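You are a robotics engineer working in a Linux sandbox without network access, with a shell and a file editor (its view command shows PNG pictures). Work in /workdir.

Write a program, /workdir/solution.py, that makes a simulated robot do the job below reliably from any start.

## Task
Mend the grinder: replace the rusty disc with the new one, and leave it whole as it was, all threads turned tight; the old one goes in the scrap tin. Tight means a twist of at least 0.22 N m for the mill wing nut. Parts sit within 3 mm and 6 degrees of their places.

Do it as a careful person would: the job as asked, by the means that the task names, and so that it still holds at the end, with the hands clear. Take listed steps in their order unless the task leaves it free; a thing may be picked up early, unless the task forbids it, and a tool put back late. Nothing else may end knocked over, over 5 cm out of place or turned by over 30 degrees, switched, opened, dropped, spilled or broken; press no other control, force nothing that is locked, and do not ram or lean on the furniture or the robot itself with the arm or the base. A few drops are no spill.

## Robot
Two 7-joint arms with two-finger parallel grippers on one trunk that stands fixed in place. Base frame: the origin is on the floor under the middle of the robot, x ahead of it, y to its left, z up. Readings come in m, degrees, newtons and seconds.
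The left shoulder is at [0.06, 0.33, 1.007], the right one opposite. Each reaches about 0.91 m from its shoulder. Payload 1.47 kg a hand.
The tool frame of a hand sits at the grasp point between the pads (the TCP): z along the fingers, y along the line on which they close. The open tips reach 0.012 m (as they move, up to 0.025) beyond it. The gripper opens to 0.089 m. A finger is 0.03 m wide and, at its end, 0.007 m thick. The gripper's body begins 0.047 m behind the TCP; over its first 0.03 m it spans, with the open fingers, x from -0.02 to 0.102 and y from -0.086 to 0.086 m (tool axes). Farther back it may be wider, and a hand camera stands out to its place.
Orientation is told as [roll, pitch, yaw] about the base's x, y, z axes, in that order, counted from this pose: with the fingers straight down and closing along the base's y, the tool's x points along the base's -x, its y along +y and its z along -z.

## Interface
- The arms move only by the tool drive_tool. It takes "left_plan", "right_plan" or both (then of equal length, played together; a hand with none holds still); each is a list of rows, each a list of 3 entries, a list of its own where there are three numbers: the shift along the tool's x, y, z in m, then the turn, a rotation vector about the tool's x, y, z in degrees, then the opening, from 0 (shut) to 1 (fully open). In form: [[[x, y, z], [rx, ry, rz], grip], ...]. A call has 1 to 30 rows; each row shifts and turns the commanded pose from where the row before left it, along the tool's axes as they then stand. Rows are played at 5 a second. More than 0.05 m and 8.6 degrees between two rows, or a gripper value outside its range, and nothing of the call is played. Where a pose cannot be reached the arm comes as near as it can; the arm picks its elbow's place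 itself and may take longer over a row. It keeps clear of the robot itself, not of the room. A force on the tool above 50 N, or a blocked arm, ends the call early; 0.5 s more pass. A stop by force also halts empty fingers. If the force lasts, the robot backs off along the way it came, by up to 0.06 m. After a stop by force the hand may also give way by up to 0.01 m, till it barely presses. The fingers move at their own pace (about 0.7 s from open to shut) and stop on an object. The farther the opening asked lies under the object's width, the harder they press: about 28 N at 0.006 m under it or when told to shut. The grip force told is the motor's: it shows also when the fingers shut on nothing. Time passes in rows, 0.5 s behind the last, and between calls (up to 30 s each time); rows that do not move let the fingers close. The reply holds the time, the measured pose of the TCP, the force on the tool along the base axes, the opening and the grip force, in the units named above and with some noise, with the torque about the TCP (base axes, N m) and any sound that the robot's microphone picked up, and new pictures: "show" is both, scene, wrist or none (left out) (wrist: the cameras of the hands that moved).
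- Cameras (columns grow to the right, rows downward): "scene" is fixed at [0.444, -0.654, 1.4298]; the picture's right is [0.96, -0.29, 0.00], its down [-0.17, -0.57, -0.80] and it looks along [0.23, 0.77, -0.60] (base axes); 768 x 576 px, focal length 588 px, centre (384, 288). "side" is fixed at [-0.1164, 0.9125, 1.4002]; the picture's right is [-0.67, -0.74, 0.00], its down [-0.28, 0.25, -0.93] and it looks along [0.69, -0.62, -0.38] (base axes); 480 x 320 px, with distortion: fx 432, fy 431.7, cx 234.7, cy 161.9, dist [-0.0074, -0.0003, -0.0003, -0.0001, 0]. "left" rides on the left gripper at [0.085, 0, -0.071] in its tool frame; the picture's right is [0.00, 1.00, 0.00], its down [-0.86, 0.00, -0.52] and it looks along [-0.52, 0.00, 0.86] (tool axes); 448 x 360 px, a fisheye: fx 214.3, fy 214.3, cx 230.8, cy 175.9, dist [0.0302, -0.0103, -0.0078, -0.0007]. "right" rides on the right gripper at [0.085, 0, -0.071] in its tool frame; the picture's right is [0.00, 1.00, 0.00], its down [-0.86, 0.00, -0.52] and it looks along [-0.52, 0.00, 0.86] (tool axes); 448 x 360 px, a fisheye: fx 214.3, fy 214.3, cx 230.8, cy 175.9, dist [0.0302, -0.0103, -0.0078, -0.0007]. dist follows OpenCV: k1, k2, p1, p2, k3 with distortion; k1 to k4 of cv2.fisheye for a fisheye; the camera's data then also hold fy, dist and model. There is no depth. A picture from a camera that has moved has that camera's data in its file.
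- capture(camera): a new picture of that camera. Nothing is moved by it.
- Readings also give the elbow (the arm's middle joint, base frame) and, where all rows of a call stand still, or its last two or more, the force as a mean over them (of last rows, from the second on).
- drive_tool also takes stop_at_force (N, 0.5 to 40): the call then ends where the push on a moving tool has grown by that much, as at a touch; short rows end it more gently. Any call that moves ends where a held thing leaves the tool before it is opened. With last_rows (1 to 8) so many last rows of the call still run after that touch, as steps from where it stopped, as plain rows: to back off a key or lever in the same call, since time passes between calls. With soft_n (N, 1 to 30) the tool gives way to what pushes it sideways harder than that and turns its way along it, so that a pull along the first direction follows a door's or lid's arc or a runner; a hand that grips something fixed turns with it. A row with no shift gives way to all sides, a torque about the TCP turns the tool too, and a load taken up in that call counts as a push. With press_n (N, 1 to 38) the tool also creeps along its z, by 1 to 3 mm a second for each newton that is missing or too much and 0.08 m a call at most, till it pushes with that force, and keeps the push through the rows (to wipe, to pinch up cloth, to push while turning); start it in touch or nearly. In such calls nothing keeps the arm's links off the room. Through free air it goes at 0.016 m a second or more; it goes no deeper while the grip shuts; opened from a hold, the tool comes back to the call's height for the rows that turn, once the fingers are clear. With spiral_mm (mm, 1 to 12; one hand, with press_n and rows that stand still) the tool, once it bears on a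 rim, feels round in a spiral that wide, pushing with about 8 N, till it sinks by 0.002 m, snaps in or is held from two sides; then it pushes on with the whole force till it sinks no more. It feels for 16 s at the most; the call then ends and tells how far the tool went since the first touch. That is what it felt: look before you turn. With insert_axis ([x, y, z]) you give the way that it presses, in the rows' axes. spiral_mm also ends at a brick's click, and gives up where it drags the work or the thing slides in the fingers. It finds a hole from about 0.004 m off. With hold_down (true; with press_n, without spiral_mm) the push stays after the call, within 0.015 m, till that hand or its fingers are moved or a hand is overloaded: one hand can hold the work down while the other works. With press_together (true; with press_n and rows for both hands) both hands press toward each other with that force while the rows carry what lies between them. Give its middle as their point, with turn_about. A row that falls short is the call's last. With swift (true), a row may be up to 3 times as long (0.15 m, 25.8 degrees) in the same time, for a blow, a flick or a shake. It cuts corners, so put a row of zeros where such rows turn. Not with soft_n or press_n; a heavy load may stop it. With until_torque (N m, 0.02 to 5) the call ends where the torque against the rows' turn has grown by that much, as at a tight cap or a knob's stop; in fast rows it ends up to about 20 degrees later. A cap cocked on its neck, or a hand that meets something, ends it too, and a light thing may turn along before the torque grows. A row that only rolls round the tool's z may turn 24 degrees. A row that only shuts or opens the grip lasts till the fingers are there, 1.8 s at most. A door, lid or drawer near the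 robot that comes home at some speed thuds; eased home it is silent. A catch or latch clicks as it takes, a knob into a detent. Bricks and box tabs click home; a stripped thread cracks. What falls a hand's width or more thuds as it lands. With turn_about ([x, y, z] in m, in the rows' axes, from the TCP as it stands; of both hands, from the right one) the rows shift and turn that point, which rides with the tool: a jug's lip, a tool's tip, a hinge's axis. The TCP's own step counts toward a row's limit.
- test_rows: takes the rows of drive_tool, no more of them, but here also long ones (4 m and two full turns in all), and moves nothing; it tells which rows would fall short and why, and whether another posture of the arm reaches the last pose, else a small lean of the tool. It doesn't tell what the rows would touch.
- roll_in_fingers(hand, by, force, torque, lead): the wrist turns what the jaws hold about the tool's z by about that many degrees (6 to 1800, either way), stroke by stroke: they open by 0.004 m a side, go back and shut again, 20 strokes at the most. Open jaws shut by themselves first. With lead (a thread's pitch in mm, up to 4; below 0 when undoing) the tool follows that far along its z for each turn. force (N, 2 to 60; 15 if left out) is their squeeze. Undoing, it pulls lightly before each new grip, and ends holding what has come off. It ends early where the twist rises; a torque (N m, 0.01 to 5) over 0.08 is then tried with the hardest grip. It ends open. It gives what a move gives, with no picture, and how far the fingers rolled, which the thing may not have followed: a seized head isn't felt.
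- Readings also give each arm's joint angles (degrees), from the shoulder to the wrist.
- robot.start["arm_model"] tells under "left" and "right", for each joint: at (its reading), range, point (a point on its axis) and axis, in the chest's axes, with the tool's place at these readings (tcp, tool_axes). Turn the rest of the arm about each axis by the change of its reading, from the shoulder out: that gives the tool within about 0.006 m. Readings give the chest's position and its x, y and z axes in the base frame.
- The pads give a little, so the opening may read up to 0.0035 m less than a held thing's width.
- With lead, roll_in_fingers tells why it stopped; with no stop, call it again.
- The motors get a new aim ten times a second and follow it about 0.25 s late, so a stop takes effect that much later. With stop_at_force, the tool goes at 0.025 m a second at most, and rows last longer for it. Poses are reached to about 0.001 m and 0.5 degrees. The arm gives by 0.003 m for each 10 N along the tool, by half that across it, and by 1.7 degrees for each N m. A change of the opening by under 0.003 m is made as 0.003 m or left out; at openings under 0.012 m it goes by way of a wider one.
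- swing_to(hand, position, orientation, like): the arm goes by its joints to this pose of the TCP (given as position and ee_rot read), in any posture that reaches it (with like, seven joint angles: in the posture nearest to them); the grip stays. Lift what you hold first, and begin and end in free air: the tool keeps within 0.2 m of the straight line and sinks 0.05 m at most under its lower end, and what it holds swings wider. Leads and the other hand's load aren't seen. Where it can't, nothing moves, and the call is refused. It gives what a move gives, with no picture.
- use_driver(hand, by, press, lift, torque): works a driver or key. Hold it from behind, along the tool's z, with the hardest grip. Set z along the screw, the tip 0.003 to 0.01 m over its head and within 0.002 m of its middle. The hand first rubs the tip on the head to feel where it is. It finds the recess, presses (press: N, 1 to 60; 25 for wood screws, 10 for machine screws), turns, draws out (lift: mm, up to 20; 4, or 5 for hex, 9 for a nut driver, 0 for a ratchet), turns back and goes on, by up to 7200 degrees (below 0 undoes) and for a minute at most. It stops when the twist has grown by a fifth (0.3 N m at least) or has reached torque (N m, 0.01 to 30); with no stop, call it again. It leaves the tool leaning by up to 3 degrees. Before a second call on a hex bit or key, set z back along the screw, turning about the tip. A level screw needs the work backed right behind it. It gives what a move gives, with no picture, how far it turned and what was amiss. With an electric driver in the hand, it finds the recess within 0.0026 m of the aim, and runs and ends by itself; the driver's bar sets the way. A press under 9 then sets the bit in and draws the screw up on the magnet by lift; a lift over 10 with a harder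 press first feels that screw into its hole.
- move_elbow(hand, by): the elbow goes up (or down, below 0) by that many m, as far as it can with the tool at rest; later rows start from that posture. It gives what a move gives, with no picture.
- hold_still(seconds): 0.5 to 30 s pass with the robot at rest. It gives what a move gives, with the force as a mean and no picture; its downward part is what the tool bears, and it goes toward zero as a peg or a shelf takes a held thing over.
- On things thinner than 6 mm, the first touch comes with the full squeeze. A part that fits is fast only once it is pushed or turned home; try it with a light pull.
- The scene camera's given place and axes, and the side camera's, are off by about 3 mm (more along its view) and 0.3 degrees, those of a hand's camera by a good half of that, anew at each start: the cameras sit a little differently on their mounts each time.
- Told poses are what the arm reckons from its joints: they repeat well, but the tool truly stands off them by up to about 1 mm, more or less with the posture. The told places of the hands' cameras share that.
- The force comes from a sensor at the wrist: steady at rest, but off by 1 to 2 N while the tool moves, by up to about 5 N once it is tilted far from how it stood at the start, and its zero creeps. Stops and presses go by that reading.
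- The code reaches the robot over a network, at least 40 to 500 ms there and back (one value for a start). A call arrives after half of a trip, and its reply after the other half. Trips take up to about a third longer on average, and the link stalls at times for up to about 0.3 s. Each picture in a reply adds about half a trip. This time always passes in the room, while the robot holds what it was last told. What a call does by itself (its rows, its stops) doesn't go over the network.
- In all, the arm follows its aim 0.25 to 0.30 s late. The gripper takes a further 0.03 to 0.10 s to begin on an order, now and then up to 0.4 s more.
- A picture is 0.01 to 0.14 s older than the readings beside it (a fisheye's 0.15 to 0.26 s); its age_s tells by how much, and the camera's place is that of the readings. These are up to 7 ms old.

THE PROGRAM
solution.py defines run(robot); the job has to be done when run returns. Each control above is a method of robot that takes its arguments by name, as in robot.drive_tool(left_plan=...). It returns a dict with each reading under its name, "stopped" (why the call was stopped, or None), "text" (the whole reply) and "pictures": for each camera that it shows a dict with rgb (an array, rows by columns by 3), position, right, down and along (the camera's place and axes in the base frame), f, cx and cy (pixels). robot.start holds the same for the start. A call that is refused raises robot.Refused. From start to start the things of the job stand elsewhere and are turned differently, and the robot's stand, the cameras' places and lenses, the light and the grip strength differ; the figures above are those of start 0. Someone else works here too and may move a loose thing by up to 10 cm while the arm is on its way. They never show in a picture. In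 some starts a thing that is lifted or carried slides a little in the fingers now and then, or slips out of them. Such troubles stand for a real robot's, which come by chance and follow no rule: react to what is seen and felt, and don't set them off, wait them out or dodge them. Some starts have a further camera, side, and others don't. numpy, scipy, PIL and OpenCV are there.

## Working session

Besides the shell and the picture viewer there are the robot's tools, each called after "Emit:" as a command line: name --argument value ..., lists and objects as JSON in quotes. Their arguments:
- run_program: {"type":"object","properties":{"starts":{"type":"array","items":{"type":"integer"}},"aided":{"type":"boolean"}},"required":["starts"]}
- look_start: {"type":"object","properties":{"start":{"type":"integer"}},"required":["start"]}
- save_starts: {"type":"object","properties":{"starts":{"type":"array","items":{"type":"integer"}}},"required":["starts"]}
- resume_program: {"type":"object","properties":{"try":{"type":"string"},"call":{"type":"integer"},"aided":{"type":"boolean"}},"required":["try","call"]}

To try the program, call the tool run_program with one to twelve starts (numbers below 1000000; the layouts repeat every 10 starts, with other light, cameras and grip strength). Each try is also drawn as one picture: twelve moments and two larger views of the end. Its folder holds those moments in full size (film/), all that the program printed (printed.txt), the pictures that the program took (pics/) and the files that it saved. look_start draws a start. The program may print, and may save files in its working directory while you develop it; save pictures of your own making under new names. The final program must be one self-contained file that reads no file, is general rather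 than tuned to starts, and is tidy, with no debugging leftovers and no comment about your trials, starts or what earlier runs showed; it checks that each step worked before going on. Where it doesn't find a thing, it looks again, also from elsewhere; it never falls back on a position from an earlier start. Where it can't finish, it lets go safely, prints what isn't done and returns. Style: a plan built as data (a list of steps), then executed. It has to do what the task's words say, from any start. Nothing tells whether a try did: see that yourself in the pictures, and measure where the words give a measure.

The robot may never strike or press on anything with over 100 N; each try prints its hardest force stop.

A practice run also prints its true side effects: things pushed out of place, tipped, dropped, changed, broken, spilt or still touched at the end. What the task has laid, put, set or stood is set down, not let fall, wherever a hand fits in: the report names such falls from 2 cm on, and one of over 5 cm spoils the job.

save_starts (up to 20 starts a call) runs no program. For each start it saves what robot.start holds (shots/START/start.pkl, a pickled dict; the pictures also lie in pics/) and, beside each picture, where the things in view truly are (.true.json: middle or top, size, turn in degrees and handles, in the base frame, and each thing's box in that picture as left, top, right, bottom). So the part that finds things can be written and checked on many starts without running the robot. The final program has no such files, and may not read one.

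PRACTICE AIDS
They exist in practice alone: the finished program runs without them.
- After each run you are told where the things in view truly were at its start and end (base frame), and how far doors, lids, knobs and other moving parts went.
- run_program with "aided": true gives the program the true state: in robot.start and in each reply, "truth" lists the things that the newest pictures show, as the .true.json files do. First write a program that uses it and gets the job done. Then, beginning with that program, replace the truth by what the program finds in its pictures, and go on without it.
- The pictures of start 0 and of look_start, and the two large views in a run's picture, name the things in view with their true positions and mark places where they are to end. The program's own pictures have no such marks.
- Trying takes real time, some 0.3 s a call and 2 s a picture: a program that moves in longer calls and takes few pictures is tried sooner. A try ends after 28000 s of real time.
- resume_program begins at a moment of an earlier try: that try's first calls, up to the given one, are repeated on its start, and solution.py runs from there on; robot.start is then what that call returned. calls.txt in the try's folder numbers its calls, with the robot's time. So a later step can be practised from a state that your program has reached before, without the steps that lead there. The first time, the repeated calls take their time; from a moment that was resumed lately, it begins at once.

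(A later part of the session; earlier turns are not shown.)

```bash
cd /workdir; grep -n "DROP\|DONE\|!!!\|short\|force" runs/055_start157/log.txt | cut -c1-260 | head -40; n=$(grep -n "DROP" runs/055_start157/log.txt | sed -n 2p | cut -d: -f1); sed -n "$n,\$p" runs/055_start157/log.txt | grep -v "fit sight_caught\|share 0.[0-4]\|fit_loose" | cut -c1-230 | head -150
```

```text
20:11 25s l play<feel<measure n15 [743.0 309.3 906.9] y278 e[-0.1 -0.1 11.0][0.0 -0.1 0.1] F[-0.2 -0.2 0.8] T0.00 w0.0 j17 stopped in row 9 (left hand): the force on the tool changed by as much as was asked; the commanded pose now lies on the row's line, as fa
88:71 140s l play<feel<lifts_off n5 [749.6 368.7 890.7] y248 e[0.6 -0.0 -3.9][-0.1 0.1 -0.0] F[0.0 -0.2 -0.1] T0.03 w15.9 j8 stopped in row 4 (left hand): the force on the tool changed by as much as was asked; the commanded pose now lies on the row's line, as 
93:76 150s l play<feel<lifts_off n5 [749.5 369.1 891.2] y248 e[0.5 0.4 -4.0][0.0 0.1 -0.0] F[-0.4 0.9 0.1] T0.00 w15.9 j8 stopped in row 3 (left hand): the force on the tool changed by as much as was asked; the commanded pose now lies on the row's line, as far
98:81 161s l play<feel<lifts_off n5 [748.8 369.1 893.4] y248 e[-0.3 0.3 -2.4][0.4 0.1 0.1] F[2.6 1.8 -1.1] T0.00 w15.9 j8 stopped in row 4 (left hand): the force on the tool changed by as much as was asked; the commanded pose now lies on the row's line, as far
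99:82 163s l play<feel<lifts_off n5 [748.8 369.6 895.8] y248 e[0.0 0.5 -1.6][-0.0 0.1 -0.0] F[2.3 1.6 -0.2] T-0.01 w15.9 j8 stopped in row 5 (left hand): the force on the tool changed by as much as was asked; the commanded pose now lies on the row's line, as f
100:83 164s l play<feel<lifts_off n5 [749.0 369.4 896.9] y248 e[0.2 -0.2 -2.9][-0.1 -0.1 -0.1] F[0.5 0.9 0.1] T0.00 w15.9 j8 stopped in row 5 (left hand): the force on the tool changed by as much as was asked; the commanded pose now lies on the row's line, as 
101:84 166s l play<feel<lifts_off n5 [748.5 367.4 899.5] y248 e[-0.5 -2.0 -1.4][-0.1 0.1 -0.0] F[-0.7 -1.0 2.8] T0.01 w15.9 j8 stopped in row 5 (left hand): the force on the tool changed by as much as was asked; the commanded pose now lies on the row's line, a
108:90 179s l play<feel<set_down n8 [642.9 569.7 757.2] y283 e[0.2 1.0 7.3][-0.3 -0.2 -0.1] F[0.2 -0.1 0.1] T0.00 w15.9 j0 stopped in row 8 (left hand): the force on the tool changed by as much as was asked; the commanded pose now lies on the row's line, as fa
171:142 286s l play<feel<lifts_off n5 [697.5 247.7 891.2] y247 e[0.5 0.4 -3.4][0.1 0.0 0.1] F[0.4 -0.3 -0.2] T0.03 w15.9 j23 stopped in row 5 (left hand): the force on the tool changed by as much as was asked; the commanded pose now lies on the row's line, as 
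176:147 296s l play<feel<lifts_off n5 [697.2 247.8 891.6] y248 e[0.2 0.4 -3.6][0.3 0.3 -0.0] F[1.3 0.5 0.9] T0.00 w15.9 j23 stopped in row 4 (left hand): the force on the tool changed by as much as was asked; the commanded pose now lies on the row's line, as f
187:157 317s l play<feel<set_down n8 [673.3 438.3 757.5] y300 e[0.4 -0.0 7.8][0.1 -0.2 -0.3] F[0.2 0.3 0.4] T0.00 w15.9 j13 stopped in row 8 (left hand): the force on the tool changed by as much as was asked; the commanded pose now lies on the row's line, as f
212:170 342s l play<feel<set_down n8 [703.3 518.6 756.4] y196 e[0.7 0.4 7.5][-0.2 0.0 -0.1] F[0.4 0.4 -0.9] T0.00 w24.0 j-7 stopped in row 8 (left hand): the force on the tool changed by as much as was asked; the commanded pose now lies on the row's line, as f
232:183 366s l play<feel<set_down n8 [732.5 457.4 757.7] y281 e[-0.1 -0.2 4.8][-0.1 0.0 -0.1] F[-0.1 0.4 0.3] T0.01 w25.5 j3 stopped in row 8 (left hand): the force on the tool changed by as much as was asked; the commanded pose now lies on the row's line, as 
252:196 390s l play<feel<set_down n8 [632.1 98.0 767.5] y158 e[0.8 -0.2 8.0][-0.0 -0.0 0.1] F[0.7 -0.1 -2.6] T0.01 w27.9 j23 stopped in row 8 (left hand): the force on the tool changed by as much as was asked; the commanded pose now lies on the row's line, as 
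268:DROP r1.6 h0.186 dy0 410 [('[-0 0 88]', 0, 0)]
279:DONE 415 [('[-0 1 88]', 0, 0)]
287:221 426s l play<feel<take n9 [723.6 308.2 853.7] y157 e[1.2 0.3 -25.0][0.1 0.0 0.1] F[0.7 0.3 0.2] T0.00 w28.8 j4 stopped in row 4 (left hand): the force on the tool passed its limit at 50 N (the readings are from after the stop); the commanded pose is now
290:!!! Setback the new disc doesn't come free
305:DROP r1.6 h0.186 dy0 444 [('[0 -0 88]', 1, 0)]
316:DONE 450 [('[0 -1 88]', 1, 0)]
328:DROP r2.4 h0.172 dy-20 468 [('[-4 3 109]', -4, 29)]
621:280 583s l play<feel<set_down n8 [740.9 144.8 771.8] y255 e[-0.2 0.5 8.6][0.1 0.1 -0.1] F[-0.1 0.3 -2.0] T0.02 w27.9 j32 stopped in row 8 (left hand): the force on the tool changed by as much as was asked; the commanded pose now lies on the row's line, as 
638:293 606s l play<feel<insert n9 [722.0 308.4 846.4] y157 e[0.9 0.4 4.0][0.1 -0.0 -0.0] F[1.0 -0.1 -2.2] T0.02 w27.9 j2 stopped in row 9 (left hand): the force on the tool changed by as much as was asked; the commanded pose now lies on the row's line, as far
644:DONE 608 [('[-0 0 88]', 0, 0)]
656:DROP r1.0 h0.168 dy0 622 [('[-0 0 88]', 5, 0)]
677:DONE 642 [('[0 -0 88]', 0, 0)]
689:DROP r3.1 h0.183 dy27 658 [('[0 -9 110]', -29, 33)]
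960:361 772s l play<feel<set_down n8 [731.5 169.5 769.0] y106 e[0.3 -0.2 8.7][-0.3 -0.1 0.2] F[0.3 0.0 -2.5] T0.03 w27.9 j8 stopped in row 7 (left hand): the force on the tool changed by as much as was asked; the commanded pose now lies on the row's line, as f
1019:374 805s l play<feel<insert n9 [722.3 307.5 855.2] y157 e[0.9 -0.1 12.7][0.1 -0.1 0.0] F[1.6 -0.4 -3.2] T0.04 w27.9 j2 stopped in row 8 (left hand): the force on the tool changed by as much as was asked; the commanded pose now lies on the row's line, as f
1026:DONE 815 [('[-1 0 88]', -2, 0)]
1035:!!! Setback the new disc slipped out of the fingers
DROP r1.6 h0.186 dy0 444 [('[0 -0 88]', 1, 0)]
--- recover
235 446s l play<jaws<let_go n1 [723.3 308.7 916.8] y157 e[-0.2 -0.0 0.1][-0.1 -0.0 -0.2] F[0.3 0.0 0.3] T0.00 w18.0 j3 
236 448s l play<go<let_go n2 [723.5 308.6 949.2] y157 e[-0.0 -0.1 0.5][-0.1 0.0 -0.1] F[0.2 0.3 0.0] T-0.01 w18.0 j3 
237 450s l play<go<travel n6 [723.5 308.2 925.8] y178 e[-0.3 0.1 0.1][0.1 0.0 0.1] F[0.4 -0.1 0.0] T0.00 w18.0 j5 
238 LOOK 26 search<find_part<recover
    fit fit_one<sight_grinder<sight_part B [722.6 307.9 730.7] y-113.0 t0.0 share 0.70 moved [0.1 -0.1 0.0] ERR [-0.4 0.9 1.2] y-1.0 t0
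    fit fit_one<sight_mounted<sight_part D [722.4 307.8 810.7] y-111.6 t0.0 share 0.82 moved [-0.1 -0.2 0.0] ERR [0.4 -0.2 2.2] y0.4 t0
239 LOOK 27 confirm_seated<put_on<run
    fit fit_one<sight_grinder<sight_part B [722.6 308.0 730.7] y-113.0 t0.0 share 0.77 moved [0.0 0.1 0.0] ERR [-0.4 1.0 1.2] y-1.0 t0
    fit fit_one<sight_mounted<sight_part D [722.4 307.8 810.6] y-111.5 t0.0 share 0.81 moved [-0.1 -0.2 -0.1] ERR [0.4 -0.2 2.1] y0.5 t0
DONE 450 [('[0 -1 88]', 1, 0)]
241 454s l play<go<travel n8 [723.1 308.0 878.9] y158 e[0.5 0.0 0.2][0.1 0.0 0.1] F[0.2 0.3 0.0] T0.00 w45.9 j3 
242 LOOK 28 reach_for<pick<run
    fit fit_one<sight_grinder<sight_part B [722.4 308.0 730.7] y-113.0 t0.0 share 0.81 moved [-0.1 -0.0 0.0] ERR [-0.6 1.0 1.2] y-1.0 t0
    fit fit_one<sight_mounted<sight_part D [722.3 307.7 809.9] y-112.6 t0.0 share 0.74 moved [-0.1 -0.3 0.2] ERR [0.3 -0.3 1.4] y-0.6 t0
243 456s l play<go<reach_for n2 [722.4 307.4 871.6] y158 e[-0.0 -0.6 -0.1][0.1 0.0 0.1] F[0.3 0.1 -0.1] T0.00 w45.9 j3 
244 458s l play<feel<reach_for n7 [722.3 307.4 845.9] y158 e[-0.1 -0.6 -0.8][-0.4 0.0 0.1] F[0.3 0.1 -0.1] T0.00 w45.9 j3 
245 460s l play<jaws<take n1 [722.4 307.4 846.1] y158 e[-0.0 -0.6 -0.6][-0.4 0.0 0.1] F[-0.4 0.5 0.9] T-0.01 w27.9 j3 
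246 462s l play<feel<take n9 [722.3 307.4 879.3] y158 e[-0.1 -0.6 0.6][-0.4 0.0 0.1] F[0.0 -0.1 -2.7] T-0.01 w27.9 j3 
247 464s l play<go<travel n8 [724.3 309.7 902.5] y136 e[-0.2 0.4 0.2][-0.1 0.1 -0.1] F[0.5 0.2 -2.7] T-0.01 w27.9 j1 
248 466s l run<run n3 [724.2 309.6 902.3] y136 e[-0.2 0.1 -0.1][-0.1 0.0 -0.0] F[0.3 0.1 -0.2] T0.00 w39.6 j1 
249 468s l play<jaws<run n1 [724.2 309.6 902.3] y136 e[-0.2 0.1 -0.1][-0.1 0.0 -0.0] F[0.4 0.2 0.1] T-0.01 w0.0 j1 
DROP r2.4 h0.172 dy-20 468 [('[-4 3 109]', -4, 29)]
--- recover
251 469s l play<jaws<let_go n1 [724.2 309.6 902.3] y136 e[-0.2 0.1 -0.1][-0.1 0.0 -0.0] F[0.4 0.1 -0.3] T-0.01 w18.0 j1 
252 471s l play<go<let_go n2 [724.5 309.8 935.0] y136 e[0.1 0.3 0.6][-0.1 0.0 -0.0] F[0.2 -0.1 -0.2] T0.00 w18.0 j1 
253 473s l play<go<travel n9 [723.8 309.5 925.4] y178 e[-0.3 -0.1 -0.3][-0.2 0.1 -0.2] F[0.4 0.0 0.1] T0.00 w18.0 j5 
254 LOOK 29 search<find_part<recover
    fit fit_one<sight_grinder<sight_part B [722.4 307.7 730.7] y-113.0 t0.0 share 0.63 moved [-0.0 -0.3 0.0] ERR [-0.6 0.7 1.2] y-1.0 t0
255 480s l play<go<travel n9 [723.5 309.6 925.4] y278 e[-0.6 -0.0 -0.3][-0.1 -0.1 0.3] F[0.5 -0.1 -0.2] T0.00 w18.0 j14 
256 LOOK 30 search<find_part<recover
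    fit fit_one<sight_grinder<sight_part B [722.8 308.0 730.7] y-113.1 t0.0 share 0.78 moved [0.3 0.4 0.0] ERR [-0.2 1.0 1.2] y-1.1 t0
257 488s l play<go<travel n13 [724.0 309.5 925.4] y78 e[-0.1 -0.1 -0.3][-0.1 0.0 0.1] F[0.3 0.2 0.2] T0.00 w18.0 j-5 
258 LOOK 31 search<find_part<recover
    fit fit_one<sight_grinder<sight_part B [722.1 308.0 730.7] y-113.1 t0.0 share 0.68 moved [-0.7 -0.1 0.0] ERR [-0.9 1.0 1.2] y-1.1 t0
259 507s l play<go<travel n16 [560.0 160.1 1030.7] y170 e[0.0 0.1 0.7][-0.1 0.1 -0.2] F[0.6 0.0 0.0] T0.00 w18.0 j20 
260 LOOK 32 search<find_part<recover
261 522s l play<go<travel n10 [559.9 380.3 1029.8] y170 e[-0.1 0.3 -0.2][-0.1 0.1 -0.2] F[0.6 -0.1 -0.1] T0.01 w18.0 j12 
262 LOOK 33 search<find_part<recover
263 528s l play<go<travel n15 [560.7 -20.1 1030.1] y170 e[0.7 -0.1 0.1][0.1 0.1 -0.0] F[0.5 0.0 -0.1] T0.00 w18.0 j28 
264 LOOK 34 search<find_part<recover
265 540s l play<go<travel n19 [721.9 309.3 930.7] y78 e[-0.2 1.3 -0.0][0.1 0.0 0.1] F[0.4 0.4 0.1] T0.01 w18.0 j-4 
266 LOOK 35 look_round<find_part<recover
267 544s l play<go<travel n9 [722.5 308.2 931.0] y178 e[0.4 0.2 0.3][0.1 -0.0 -0.2] F[0.3 0.2 -0.4] T0.00 w18.0 j6 
268 LOOK 36 look_round<find_part<recover
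269 547s l play<go<travel n9 [722.5 307.5 931.2] y278 e[0.4 -0.5 0.5][-0.0 -0.0 0.2] F[0.1 0.3 -0.2] T0.00 w18.0 j15 
270 LOOK 37 look_round<find_part<recover
271 565s l play<go<travel n8 [733.5 315.2 899.1] y215 e[-0.1 -0.5 -0.2][-0.2 -0.3 0.1] F[0.3 0.3 -0.2] T0.02 w45.9 j5 
272 LOOK 38 reach_for<pick<insert
    fit fit_one<sight_loose<sight_part D [722.6 308.2 831.7] y-177.3 t28.5 share 0.83 moved [0.3 0.3 0.9] ERR [0.1 0.4 1.0] y-0.3 t29
273 567s l play<go<reach_for n2 [737.5 315.8 892.3] y215 e[-0.6 0.2 0.0][-0.2 -0.1 0.1] F[0.4 0.2 -0.2] T0.01 w45.9 j5 
274 569s l play<feel<reach_for n7 [737.5 315.9 868.0] y215 e[-0.6 0.3 0.7][-0.2 -0.1 0.1] F[0.2 0.1 -0.2] T0.01 w45.9 j5 
275 570s l play<jaws<take n1 [737.5 315.9 868.9] y215 e[-0.6 0.3 1.6][-0.2 0.2 -0.2] F[0.1 0.2 1.7] T0.01 w27.9 j5 
276 573s l play<feel<take n9 [738.3 315.8 898.9] y215 e[0.2 0.2 -0.4][-0.2 0.2 -0.2] F[0.5 0.0 -3.0] T0.01 w27.9 j4 
277 579s l play<go<travel n16 [741.5 145.1 797.8] y255 e[0.2 -0.1 0.4][-0.0 -0.1 -0.3] F[0.3 0.2 -3.1] T0.02 w27.9 j32 
278 LOOK 39 set_down<pick<insert
    fit fit_one<measure<sight_held D [742.1 148.5 757.5] y-133.0 t0.8 share 0.83 moved [-0.0 0.0 0.9] ERR [0.1 0.6 1.0] y2.0 t0
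279 580s l play<go<set_down n2 [740.8 145.2 793.8] y255 e[-0.3 0.9 0.6][0.1 0.2 -0.1] F[-0.1 0.3 -2.9] T0.00 w27.9 j32 
280 583s l play<feel<set_down n8 [740.9 144.8 771.8] y255 e[-0.2 0.5 8.6][0.1 0.1 -0.1] F[-0.1 0.3 -2.0] T0.02 w27.9 j32 stopped in row 8 (left hand): the force on the tool changed by as much as was asked; the commanded pose now l
281 584s l play<jaws<let_go n1 [741.4 144.8 772.0] y255 e[0.5 0.0 0.2][-0.0 -0.3 0.3] F[0.2 -0.3 -0.4] T0.02 w45.6 j32 
282 586s l play<go<let_go n2 [741.2 143.9 804.5] y255 e[0.3 -0.9 0.7][-0.0 -0.2 0.3] F[0.1 0.1 -0.4] T0.00 w45.6 j32 
283 LOOK 40 set_down<pick<insert
284 591s l play<go<travel n19 [741.2 147.9 799.2] y194 e[-0.2 -0.1 -0.5][0.1 -0.3 0.2] F[0.4 0.1 -0.6] T0.01 w45.6 j17 
285 LOOK 41 reach_for<pick<insert
286 592s l play<go<reach_for n2 [741.6 147.6 792.8] y195 e[0.2 -0.1 0.1][-0.1 0.0 0.0] F[0.4 0.2 0.1] T0.02 w45.6 j18 
287 595s l play<feel<reach_for n7 [742.0 148.0 767.5] y196 e[0.6 0.3 -0.2][-0.1 0.0 0.0] F[0.7 0.2 -0.2] T0.01 w45.6 j17 
288 596s l play<jaws<take n1 [741.8 148.0 767.6] y196 e[0.4 0.3 -0.1][-0.1 0.0 0.0] F[-0.7 0.2 0.4] T0.01 w27.9 j17 
289 597s l play<feel<take n2 [741.5 147.4 771.5] y195 e[0.1 -0.3 -1.2][-0.1 0.0 0.0] F[0.2 0.1 -2.9] T0.01 w27.9 j18 
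290 601s l play<go<travel n14 [723.0 307.4 885.3] y157 e[0.5 -0.4 -0.3][0.0 0.0 0.0] F[0.4 -0.1 -2.6] T0.01 w27.9 j2 
291 LOOK 42 insert<put_on<run
    fit fit_one<measure<sight_held D [722.8 307.2 848.9] y-113.0 t0.6 share 0.90 moved [0.0 0.2 0.2] ERR [-0.1 -0.8 1.4] y-0.0 t0
    fit fit_one<sight_grinder<insert B [722.3 307.7 730.7] y-113.1 t0.0 share 0.81 moved [0.2 -0.2 0.0] ERR [-0.7 0.7 1.2] y-1.1 t0
292 603s l play<go<insert n2 [721.4 308.4 877.3] y157 e[0.3 0.4 -0.1][0.0 0.1 -0.3] F[0.8 0.2 -3.1] T0.01 w27.9 j2 
293 606s l play<feel<insert n9 [722.0 308.4 846.4] y157 e[0.9 0.4 4.0][0.1 -0.0 -0.0] F[1.0 -0.1 -2.2] T0.02 w27.9 j2 stopped in row 9 (left hand): the force on the tool changed by as much as was asked; the commanded pose now lies
294 607s l play<jaws<let_go n1 [721.9 308.4 846.6] y157 e[-0.1 0.0 0.2][-0.1 -0.0 -0.0] F[0.4 -0.1 -0.3] T0.01 w45.6 j2 
295 608s l play<go<let_go n2 [722.2 308.3 879.6] y157 e[0.2 -0.1 1.2][-0.1 0.1 -0.0] F[0.6 0.1 0.2] T0.01 w45.6 j2 
296 LOOK 43 confirm_seated<put_on<run
    fit fit_one<sight_grinder<sight_part B [721.6 307.9 730.7] y-113.1 t0.0 share 0.88 moved [0.8 0.2 0.0] ERR [-1.4 0.9 1.2] y-1.1 t0
    fit fit_one<sight_mounted<sight_part D [721.5 307.9 810.3] y-113.0 t0.0 share 0.70 moved [-0.1 0.0 -0.4] ERR [-0.5 -0.1 1.8] y-0.0 t0
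DONE 608 [('[-0 0 88]', 0, 0)]
298 610s l play<go<travel n2 [721.1 307.4 879.1] y157 e[-0.5 -0.5 0.4][0.0 0.1 0.2] F[0.4 0.0 -0.4] T0.02 w45.6 j2 
299 LOOK 44 reach_for<pick<run
    fit fit_one<sight_grinder<sight_part B [722.5 308.0 730.7] y-113.1 t0.0 share 0.81 moved [1.0 0.0 0.0] ERR [-0.5 1.0 1.2] y-1.1 t0
    fit fit_one<sight_mounted<sight_part D [722.4 307.9 810.4] y-113.0 t0.0 share 0.68 moved [-0.1 -0.0 -0.3] ERR [0.4 -0.1 1.9] y0.0 t0
300 612s l play<go<reach_for n2 [722.2 308.0 872.0] y157 e[-0.3 0.0 0.3][-0.0 0.1 0.2] F[0.6 0.0 -0.3] T0.01 w45.6 j2 
301 614s l play<feel<reach_for n7 [722.4 308.2 846.4] y157 e[-0.1 0.2 -0.3][-0.0 -0.1 0.1] F[0.6 0.2 -0.2] T0.02 w45.6 j2 
302 616s l play<jaws<take n1 [722.2 308.1 846.3] y157 e[-0.3 0.1 -0.4][-0.0 -0.0 0.2] F[-0.3 0.1 0.6] T-0.02 w27.9 j2 
303 618s l play<feel<take n9 [722.6 308.1 879.2] y157 e[0.1 0.1 0.5][-0.0 0.1 0.2] F[0.6 0.0 -3.0] T0.01 w27.9 j2 
304 620s l play<go<travel n2 [722.4 307.1 898.4] y157 e[-0.0 0.1 0.1][-0.0 0.1 0.2] F[0.4 0.3 -2.5] T0.02 w27.9 j2 
305 621s l run<run n3 [722.2 307.0 897.9] y157 e[-0.2 -0.0 -0.4][-0.0 -0.1 0.1] F[0.5 0.1 -0.5] T0.01 w39.6 j2 
306 622s l play<jaws<run n1 [722.2 307.1 898.0] y157 e[-0.2 0.1 -0.3][-0.0 -0.1 0.1] F[0.6 -0.1 -0.4] T0.01 w0.0 j2 
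DROP r1.0 h0.168 dy0 622 [('[-0 0 88]', 5, 0)]
--- recover
308 624s l play<jaws<let_go n1 [722.2 307.0 898.0] y157 e[-0.2 -0.0 -0.3][-0.0 -0.1 0.1] F[0.2 0.3 -0.2] T0.01 w18.0 j2 
309 626s l play<go<let_go n2 [722.4 306.7 930.7] y157 e[-0.0 -0.3 0.4][-0.0 0.0 0.0] F[0.5 0.1 -0.2] T0.01 w18.0 j2 
310 628s l play<go<travel n6 [722.6 306.4 925.0] y178 e[0.1 -0.5 -0.7][0.1 -0.2 0.0] F[0.2 0.2 -0.2] T0.01 w18.0 j4 
311 LOOK 45 search<find_part<recover
    fit fit_one<sight_grinder<sight_part B [722.6 307.7 730.7] y-113.0 t0.0 share 0.74 moved [0.0 -0.2 0.0] ERR [-0.4 0.7 1.2] y-1.0 t0
    fit fit_one<sight_mounted<sight_part D [722.5 307.9 810.2] y-107.0 t0.0 share 0.90 moved [-0.1 0.2 0.5] ERR [-0.5 -0.1 1.7] y1.0 t0
312 LOOK 46 confirm_seated<put_on<run
    fit fit_one<sight_grinder<sight_part B [722.5 307.8 730.7] y-113.0 t0.0 share 0.85 moved [-0.1 0.0 0.0] ERR [-0.5 0.8 1.2] y-1.0 t0
    fit fit_one<sight_mounted<sight_part D [722.4 308.0 810.1] y-106.9 t0.0 share 0.92 moved [-0.1 0.2 0.4] ERR [-0.6 -0.0 1.6] y1.1 t0
313 631s l play<go<travel n7 [721.9 307.2 878.7] y163 e[-0.6 -0.6 0.0][-0.0 -0.2 0.2] F[0.5 0.1 -0.2] T0.01 w45.9 j3 
314 LOOK 47 reach_for<line_up<put_on
    fit fit_one<sight_grinder<sight_part B [722.4 307.9 730.7] y-113.0 t0.0 share 0.84 moved [-0.1 0.1 0.0] ERR [-0.6 0.9 1.2] y-1.0 t0
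    fit fit_one<sight_mounted<sight_part D [722.4 308.0 810.1] y-107.2 t0.0 share 0.75 moved [0.0 0.1 0.4] ERR [-0.6 0.0 1.6] y0.8 t0
315 633s l play<go<reach_for n2 [722.3 308.5 870.9] y163 e[-0.1 0.6 -0.8][0.1 0.0 -0.2] F[0.5 0.1 -0.2] T0.01 w45.9 j2 
316 635s l play<feel<reach_for n7 [722.6 308.3 847.1] y163 e[0.2 0.4 0.4][-0.0 0.0 -0.2] F[0.7 0.3 -0.3] T0.02 w45.9 j2 
317 637s l play<jaws<line_up n1 [722.5 307.9 847.4] y163 e[0.1 -0.0 0.7][-0.0 0.0 -0.3] F[-2.2 -3.7 0.2] T0.02 w28.5 j2 
318 639s l play<line_up<put_on n3 [722.1 308.2 847.5] y157 e[-0.3 0.3 0.8][0.1 -0.1 -0.3] F[0.5 0.2 0.0] T0.01 w27.9 j2 
319 641s l play<jaws<let_go n1 [722.1 307.6 847.2] y157 e[-0.3 -0.3 0.5][0.1 -0.1 -0.3] F[0.5 0.3 -0.6] T0.02 w45.6 j2 
320 642s l play<go<let_go n2 [722.6 308.3 879.5] y157 e[0.2 0.4 0.8][0.1 -0.1 -0.3] F[0.4 0.4 -0.4] T0.02 w45.6 j2 
DONE 642 [('[0 -0 88]', 0, 0)]
322 644s l play<go<travel n2 [722.5 308.3 879.2] y157 e[0.1 0.4 0.5][0.1 -0.1 -0.3] F[0.4 0.2 -0.2] T0.02 w45.6 j2 
323 LOOK 48 reach_for<pick<run
    fit fit_one<sight_grinder<sight_part B [722.3 307.5 730.7] y-113.1 t0.0 share 0.83 moved [-0.1 -0.5 0.0] ERR [-0.7 -0.5 1.2] y-1.1 t0
    fit fit_one<sight_mounted<sight_part D [722.3 307.6 810.5] y-112.3 t0.0 share 0.74 moved [-0.0 0.1 -0.2] ERR [0.3 -0.4 2.0] y0.7 t0
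324 646s l play<go<reach_for n2 [721.7 307.5 872.0] y157 e[-0.6 0.0 0.3][-0.3 0.3 0.1] F[0.5 -0.1 -0.1] T0.02 w45.6 j2 
325 648s l play<feel<reach_for n7 [721.8 307.3 846.4] y157 e[-0.5 -0.2 -0.3][-0.3 0.3 0.1] F[0.4 -0.1 0.1] T0.02 w45.6 j2 
326 650s l play<jaws<take n1 [721.8 307.4 846.5] y157 e[-0.5 -0.1 -0.2][0.2 0.2 0.0] F[0.5 0.3 0.6] T0.02 w27.9 j2 
327 652s l play<feel<take n9 [722.0 307.3 879.3] y157 e[-0.3 -0.2 0.6][0.2 0.3 0.1] F[0.3 0.1 -3.1] T0.01 w27.9 j2 
328 655s l play<go<travel n8 [719.2 308.9 913.9] y184 e[-0.3 0.1 -0.0][-0.2 -0.1 0.1] F[0.3 0.0 -3.0] T0.02 w27.9 j4 
329 656s l run<run n3 [719.2 308.9 913.7] y184 e[-0.2 0.1 -0.2][-0.1 -0.1 0.1] F[0.5 0.1 -0.2] T0.01 w39.6 j4 
330 658s l play<jaws<run n1 [719.1 308.9 914.4] y184 e[-0.3 0.1 0.5][-0.1 -0.1 0.1] F[0.6 -0.1 -0.5] T0.01 w0.0 j4 
DROP r3.1 h0.183 dy27 658 [('[0 -9 110]', -29, 33)]
--- recover
332 659s l play<jaws<let_go n1 [719.1 308.9 914.4] y184 e[-0.3 0.1 0.5][-0.1 -0.1 0.1] F[0.4 0.2 -0.2] T0.02 w18.0 j4 
333 661s l play<go<let_go n2 [718.9 308.6 946.8] y184 e[-0.5 -0.2 0.9][-0.1 0.0 -0.0] F[0.8 0.0 -0.5] T0.02 w18.0 j4 
334 662s l play<go<travel n3 [719.3 309.1 925.6] y178 e[-0.0 0.2 -0.1][0.1 -0.2 0.1] F[0.5 0.1 -0.2] T0.02 w18.0 j4 
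335 LOOK 49 search<find_part<recover
    fit fit_one<sight_grinder<sight_part B [722.2 307.3 730.7] y-113.0 t0.0 share 0.71 moved [-0.1 -0.1 0.0] ERR [-0.8 -0.7 1.2] y-1.0 t0
336 666s l play<go<travel n9 [719.7 308.6 925.3] y278 e[0.4 -0.3 -0.4][-0.1 0.0 -0.1] F[0.7 -0.2 -0.4] T0.02 w18.0 j14 
337 LOOK 50 search<find_part<recover
    fit fit_one<sight_grinder<sight_part B [722.7 307.7 730.7] y-113.1 t0.0 share 0.69 moved [0.4 0.4 0.0] ERR [-0.3 -0.3 1.2] y-1.1 t0
338 674s l play<go<travel n13 [719.1 308.7 925.6] y78 e[-0.2 -0.2 -0.1][0.0 0.1 0.3] F[0.6 0.1 -0.4] T0.01 w18.0 j-7 
339 LOOK 51 search<find_part<recover
    fit fit_one<sight_grinder<sight_part B [722.1 307.4 730.7] y-113.2 t0.0 share 0.70 moved [-0.5 -0.3 0.0] ERR [-0.9 -0.6 1.2] y-1.2 t0
340 691s l play<go<travel n15 [559.8 160.1 1030.2] y170 e[-0.2 0.1 0.2][0.2 -0.0 -0.1] F[0.5 0.3 -0.2] T-0.01 w18.0 j16 
341 LOOK 52 search<find_part<recover
342 705s l play<go<travel n10 [560.6 380.3 1029.9] y170 e[0.6 0.3 -0.1][0.2 -0.0 -0.1] F[0.6 0.1 -0.1] T0.02 w18.0 j8 
343 LOOK 53 search<find_part<recover
344 712s l play<go<travel n15 [559.4 -19.9 1029.7] y170 e[-0.6 0.1 -0.3][-0.2 0.1 0.0] F[0.5 -0.1 -0.3] T0.02 w18.0 j25 
345 LOOK 54 search<find_part<recover
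346 729s l play<go<travel n19 [722.1 307.6 930.3] y78 e[-0.0 0.2 -0.4][-0.3 -0.1 0.0] F[0.3 -0.1 -0.3] T0.02 w18.0 j-5 
347 LOOK 55 look_round<find_part<recover
348 732s l play<go<travel n9 [722.1 307.4 930.8] y178 e[-0.0 -0.0 0.1][-0.1 0.1 -0.1] F[0.2 0.1 -0.6] T0.02 w18.0 j4 
349 LOOK 56 look_round<find_part<recover
350 735s l play<go<travel n9 [722.4 307.6 930.9] y278 e[0.3 0.2 0.2][0.1 -0.0 0.1] F[0.5 0.0 -0.3] T0.02 w18.0 j14 
351 LOOK 57 look_round<find_part<recover
```

```bash
cd /workdir; sed -n 262,304p runs/055_start157/log.txt | cut -c1-330; sed -n 1015,1040p runs/055_start157/log.txt | cut -c1-250
```

```text
203 400s l play<feel<reach_for n7 [612.2 -11.0 767.7] y176 e[0.4 0.4 0.0][0.2 -0.0 -0.2] F[0.5 0.0 0.4] T0.00 w45.6 j34 
204 401s l play<jaws<take n1 [612.1 -10.8 767.8] y176 e[0.3 0.6 0.1][0.2 -0.0 -0.2] F[0.8 0.1 -0.1] T0.01 w27.9 j34 
205 402s l play<feel<take n2 [611.8 -11.2 772.1] y176 e[0.0 0.2 -0.6][0.2 -0.1 -0.2] F[0.5 0.1 -2.6] T0.00 w27.9 j34 
206 407s l play<go<travel n17 [723.7 308.9 917.6] y157 e[-0.1 0.2 0.8][0.1 0.1 0.1] F[0.4 0.1 -2.2] T0.01 w27.9 j4 
207 409s l run<run n3 [723.6 308.4 917.4] y157 e[-0.2 -0.4 0.3][-0.0 0.1 0.0] F[0.3 0.1 -0.1] T0.01 w39.6 j4 
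208 410s l play<jaws<run n1 [723.6 308.4 917.3] y157 e[-0.2 -0.4 0.2][-0.0 0.1 0.0] F[0.6 0.2 0.2] T0.00 w0.0 j4 
DROP r1.6 h0.186 dy0 410 [('[-0 0 88]', 0, 0)]
--- recover
210 412s l play<jaws<let_go n1 [723.6 308.4 917.3] y157 e[-0.2 -0.4 0.2][-0.0 0.1 0.0] F[0.4 0.2 -0.1] T0.01 w18.0 j4 
211 413s l play<go<let_go n2 [723.6 308.9 949.9] y157 e[-0.2 0.1 0.8][-0.0 0.1 0.0] F[0.4 0.0 0.3] T0.00 w18.0 j4 
212 415s l play<go<travel n6 [723.0 308.4 925.6] y178 e[-0.5 -0.3 -0.1][0.0 0.0 0.0] F[0.3 0.3 0.0] T0.00 w18.0 j6 
213 LOOK 22 search<find_part<recover
    fit fit_one<sight_grinder<sight_part B [722.4 307.9 730.7] y-113.2 t0.0 share 0.74 moved [-0.0 -0.1 0.0] ERR [-0.6 -0.1 1.2] y-0.2 t0
    fit fit_one<sight_mounted<sight_part D [722.4 307.8 810.0] y-113.0 t0.0 share 0.89 moved [-0.0 -0.0 0.3] ERR [-0.6 -0.2 1.5] y0.0 t0
214 LOOK 23 confirm_seated<put_on<run
    fit fit_one<sight_grinder<sight_part B [722.4 308.0 730.7] y-113.1 t0.0 share 0.85 moved [0.0 0.1 0.0] ERR [-0.6 -0.0 1.2] y-0.1 t0
    fit fit_one<sight_mounted<sight_part D [722.4 307.9 809.9] y-112.4 t0.0 share 0.91 moved [-0.0 -0.0 0.2] ERR [-0.6 -0.1 1.4] y0.6 t0
DONE 415 [('[-0 1 88]', 0, 0)]
216 419s l play<go<travel n8 [722.0 307.8 878.8] y157 e[-0.4 -0.2 0.1][0.0 0.0 0.1] F[0.4 0.1 0.2] T0.00 w45.9 j4 
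217 LOOK 24 reach_for<pick<run
    fit fit_one<sight_grinder<sight_part B [722.4 307.9 730.7] y-113.2 t0.0 share 0.86 moved [0.0 -0.1 0.0] ERR [-0.6 -0.1 1.2] y-0.2 t0
    fit fit_one<sight_mounted<sight_part D [722.4 307.8 809.6] y-112.8 t0.0 share 0.72 moved [-0.0 -0.0 0.9] ERR [-0.6 -0.2 1.1] y0.2 t0
218 421s l play<go<reach_for n2 [722.6 307.8 871.9] y157 e[0.2 -0.1 0.2][0.1 0.0 0.1] F[0.5 0.2 0.0] T0.00 w45.9 j4 
219 424s l play<feel<reach_for n7 [722.1 307.9 846.1] y157 e[-0.3 0.0 -0.6][0.1 -0.1 0.1] F[0.4 -0.2 0.0] T0.00 w45.9 j4 
220 425s l play<jaws<take n1 [722.2 307.9 846.6] y157 e[-0.2 0.0 -0.1][0.1 0.0 0.1] F[-0.3 0.2 1.0] T0.00 w27.9 j4 
221 426s l play<feel<take n9 [723.6 308.2 853.7] y157 e[1.2 0.3 -25.0][0.1 0.0 0.1] F[0.7 0.3 0.2] T0.00 w28.8 j4 stopped in row 4 (left hand): the force on the tool passed its limit at 50 N (the readings are from after the stop); the commanded pose is now the mea
222 428s l play<jaws<let_go n1 [722.8 307.9 853.7] y157 e[-0.8 -0.3 0.0][0.0 0.0 0.0] F[0.4 0.0 -0.3] T-0.01 w47.1 j4 
223 429s l play<go<let_go n2 [722.8 308.0 886.0] y157 e[-0.8 -0.2 0.3][0.0 0.0 0.0] F[0.5 0.1 -0.2] T0.00 w47.1 j4 
!!! Setback the new disc doesn't come free
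--- recover
224 430s l play<go<let_go n2 [723.4 307.9 917.7] y157 e[0.1 -0.2 -0.1][0.0 0.1 0.1] F[0.3 -0.1 -0.3] T0.00 w47.1 j4 
=== t (t=430, call 224)
225 432s l play<go<travel n4 [722.1 307.9 878.4] y157 e[-0.3 0.0 -0.3][0.1 0.0 0.1] F[0.5 -0.1 -0.2] T0.00 w47.1 j4 
226 LOOK 25 reach_for<pick<run
    fit fit_one<sight_grinder<sight_part B [722.4 308.0 730.7] y-113.2 t0.0 share 0.88 moved [-0.0 0.1 0.0] ERR [-0.6 -0.0 1.2] y-0.2 t0
    fit fit_one<sight_mounted<sight_part D [722.5 308.0 809.5] y-113.3 t0.0 share 0.74 moved [0.0 0.0 0.8] ERR [-0.5 0.0 1.0] y-0.3 t0
227 434s l play<go<reach_for n2 [722.4 308.0 871.4] y157 e[-0.0 0.0 -0.3][0.1 0.0 0.1] F[0.3 0.0 0.1] T0.00 w47.1 j4 
228 436s l play<feel<reach_for n7 [721.5 307.8 845.7] y157 e[-0.9 -0.2 -1.0][0.1 0.0 0.1] F[0.4 0.0 0.0] T0.00 w46.8 j4 
229 437s l play<jaws<take n1 [721.7 308.0 846.4] y157 e[-0.7 0.0 -0.3][0.1 0.1 0.2] F[-0.1 0.1 0.2] T0.01 w27.9 j4 
230 440s l play<feel<take n9 [722.1 307.9 878.6] y157 e[-0.3 -0.1 -0.1][0.1 0.0 0.1] F[0.1 0.0 -2.6] T-0.01 w27.9 j4 
231 441s l play<go<travel n3 [723.2 308.6 916.7] y157 e[-0.6 -0.2 -0.1][-0.1 -0.2 -0.2] F[0.3 0.1 -2.6] T-0.01 w27.9 j3 
232 443s l run<run n3 [723.2 308.7 916.7] y157 e[-0.3 -0.0 -0.0][-0.1 -0.1 -0.1] F[0.2 0.1 0.1] T0.00 w39.6 j3 
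233 444s l play<jaws<run n1 [723.3 308.7 916.8] y157 e[-0.2 -0.0 0.1][-0.1 -0.0 -0.2] F[0.3 0.3 -0.1] T0.00 w0.0 j3 
372 LOOK 62 insert<put_on<run
    fit fit_one<measure<sight_held D [721.4 307.8 849.1] y127.0 t0.8 share 0.86 moved [0.1 0.3 -0.1] ERR [-0.5 -0.2 0.6] y0.0 t0
    fit fit_one<sight_grinder<insert B [722.2 307.5 730.7] y-113.1 t0.0 share 0.81 moved [0.1 0.1 0.0] ERR [-0.8 -0.5 1.2] y-1.1 t0
373 803s l play<go<insert n2 [721.1 307.6 877.9] y157 e[-0.3 0.0 0.4][0.1 0.0 -0.4] F[0.3 -0.1 -3.2] T0.04 w27.9 j2 
374 805s l play<feel<insert n9 [722.3 307.5 855.2] y157 e[0.9 -0.1 12.7][0.1 -0.1 0.0] F[1.6 -0.4 -3.2] T0.04 w27.9 j2 stopped in row 8 (left hand): the force on the tool changed by as much as was asked; the commanded pose now lies on the row's line,
375 812s l play<insert<put_on n3 [728.1 308.2 846.1] y157 e[5.8 0.7 -9.1][0.2 -0.6 -0.2] F[-0.4 -0.3 1.2] T0.06 w27.9 j2 stopped in row 3 (left hand): it sank and bears again, or is held from two sides; the commanded pose is now the measured one
376 814s l play<jaws<let_go n1 [728.1 308.2 845.9] y157 e[0.0 0.0 -0.2][0.0 0.0 0.0] F[0.5 0.0 -0.3] T0.04 w45.6 j2 
377 815s l play<go<let_go n2 [728.4 308.0 878.3] y157 e[0.3 -0.2 0.2][0.0 0.0 0.0] F[0.6 -0.1 -0.3] T0.04 w45.6 j2 
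378 LOOK 63 confirm_seated<put_on<run
    fit fit_one<sight_grinder<sight_part B [725.4 308.2 730.7] y-110.9 t0.0 share 0.85 moved [0.2 -0.9 0.0] ERR [0.4 0.2 1.2] y-8.9 t0
    fit fit_one<sight_mounted<sight_part D [725.5 308.4 809.7] y-110.8 t0.0 share 0.72 moved [0.1 0.3 -0.0] ERR [-0.5 -0.6 1.2] y2.2 t0
DONE 815 [('[-1 0 88]', -2, 0)]
380 817s l play<go<travel n2 [725.1 308.3 877.8] y159 e[-0.3 0.1 -0.9][-0.2 0.1 0.2] F[0.4 -0.1 -0.3] T0.04 w45.6 j3 
381 LOOK 64 reach_for<pick<run
    fit fit_one<sight_grinder<sight_part B [725.7 308.5 730.7] y-111.0 t0.0 share 0.81 moved [0.2 0.3 0.0] ERR [0.7 0.5 1.2] y-9.0 t0
    fit fit_one<sight_mounted<sight_part D [725.8 308.7 809.8] y-111.6 t0.0 share 0.71 moved [0.1 0.3 0.1] ERR [-0.2 -0.3 1.3] y1.4 t0
382 819s l play<go<reach_for n2 [725.4 308.6 871.8] y159 e[-0.3 0.1 0.1][-0.1 -0.0 0.2] F[0.3 -0.1 -0.2] T0.04 w45.6 j2 
383 821s l play<feel<reach_for n7 [725.3 308.5 846.3] y159 e[-0.4 0.0 -0.4][0.4 0.3 -0.1] F[0.2 0.1 -0.4] T0.04 w45.6 j2 
384 823s l play<jaws<take n1 [725.5 308.4 846.4] y159 e[-0.2 -0.1 -0.3][0.3 0.3 -0.1] F[0.5 -0.2 -0.3] T0.02 w27.9 j2 
385 825s l play<feel<take n9 [725.6 308.7 875.7] y159 e[-0.1 0.2 -3.0][0.4 0.3 -0.1] F[0.2 -0.2 -0.5] T0.04 w0.0 j2 stopped in row 9 (left hand): the held thing left the tool; the commanded pose is now the measured one
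!!! Setback the new disc slipped out of the fingers
386 826s l play<jaws<let_go n1 [725.6 308.7 875.7] y159 e[0.0 0.0 0.0][-0.0 -0.0 -0.1] F[0.5 0.1 -0.5] T0.04 w18.0 j2 
387 828s l play<go<let_go n2 [725.5 308.7 908.2] y159 e[-0.1 0.0 0.5][0.0 0.0 0.0] F[0.4 -0.1 -0.7] T0.04 w18.0 j2 
388 831s l play<go<travel n14 [379.9 380.1 1059.9] y159 e[-0.1 0.1 -0.1][-0.1 -0.2 -0.2] F[0.4 -0.3 -0.5] T0.04 w18.0 j-3 
mount [ 0.65  2.53 -2.05  0.12 -0.17 -0.04] real 1661 sim 831.4
```

```bash
cd /workdir; grep -l "limit at 50" runs/*/log.txt 2>/dev/null | head -30; grep -h "limit at 50" runs/0[3-5]*/log.txt 2>/dev/null | cut -c1-150 | tail -30; sed -n 215,226p runs/055_start157/calls.txt | cut -c1-400
```

```text
runs/007_start0/log.txt
runs/033_start138/log.txt
runs/055_start157/log.txt
175 344s l play<jaws<take n1 [714.7 257.2 757.6] y178 e[0.4 -0.2 1.7][-0.0 0.1 -0.3] F[0.6 -0.4 2.2] T0.01 w20.4 j22 stopped in row 1 (left hand): the
221 426s l play<feel<take n9 [723.6 308.2 853.7] y157 e[1.2 0.3 -25.0][0.1 0.0 0.1] F[0.7 0.3 0.2] T0.00 w28.8 j4 stopped in row 4 (left hand): the fo
215 416.4 s capture
216 419.4 s drive_tool
217 419.7 s capture
218 421.3 s drive_tool
219 423.5 s drive_tool
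220 424.9 s drive_tool
221 426.4 s drive_tool
222 427.6 s drive_tool
223 429.0 s drive_tool
224 430.4 s drive_tool
225 432.0 s drive_tool
226 432.2 s capture
```

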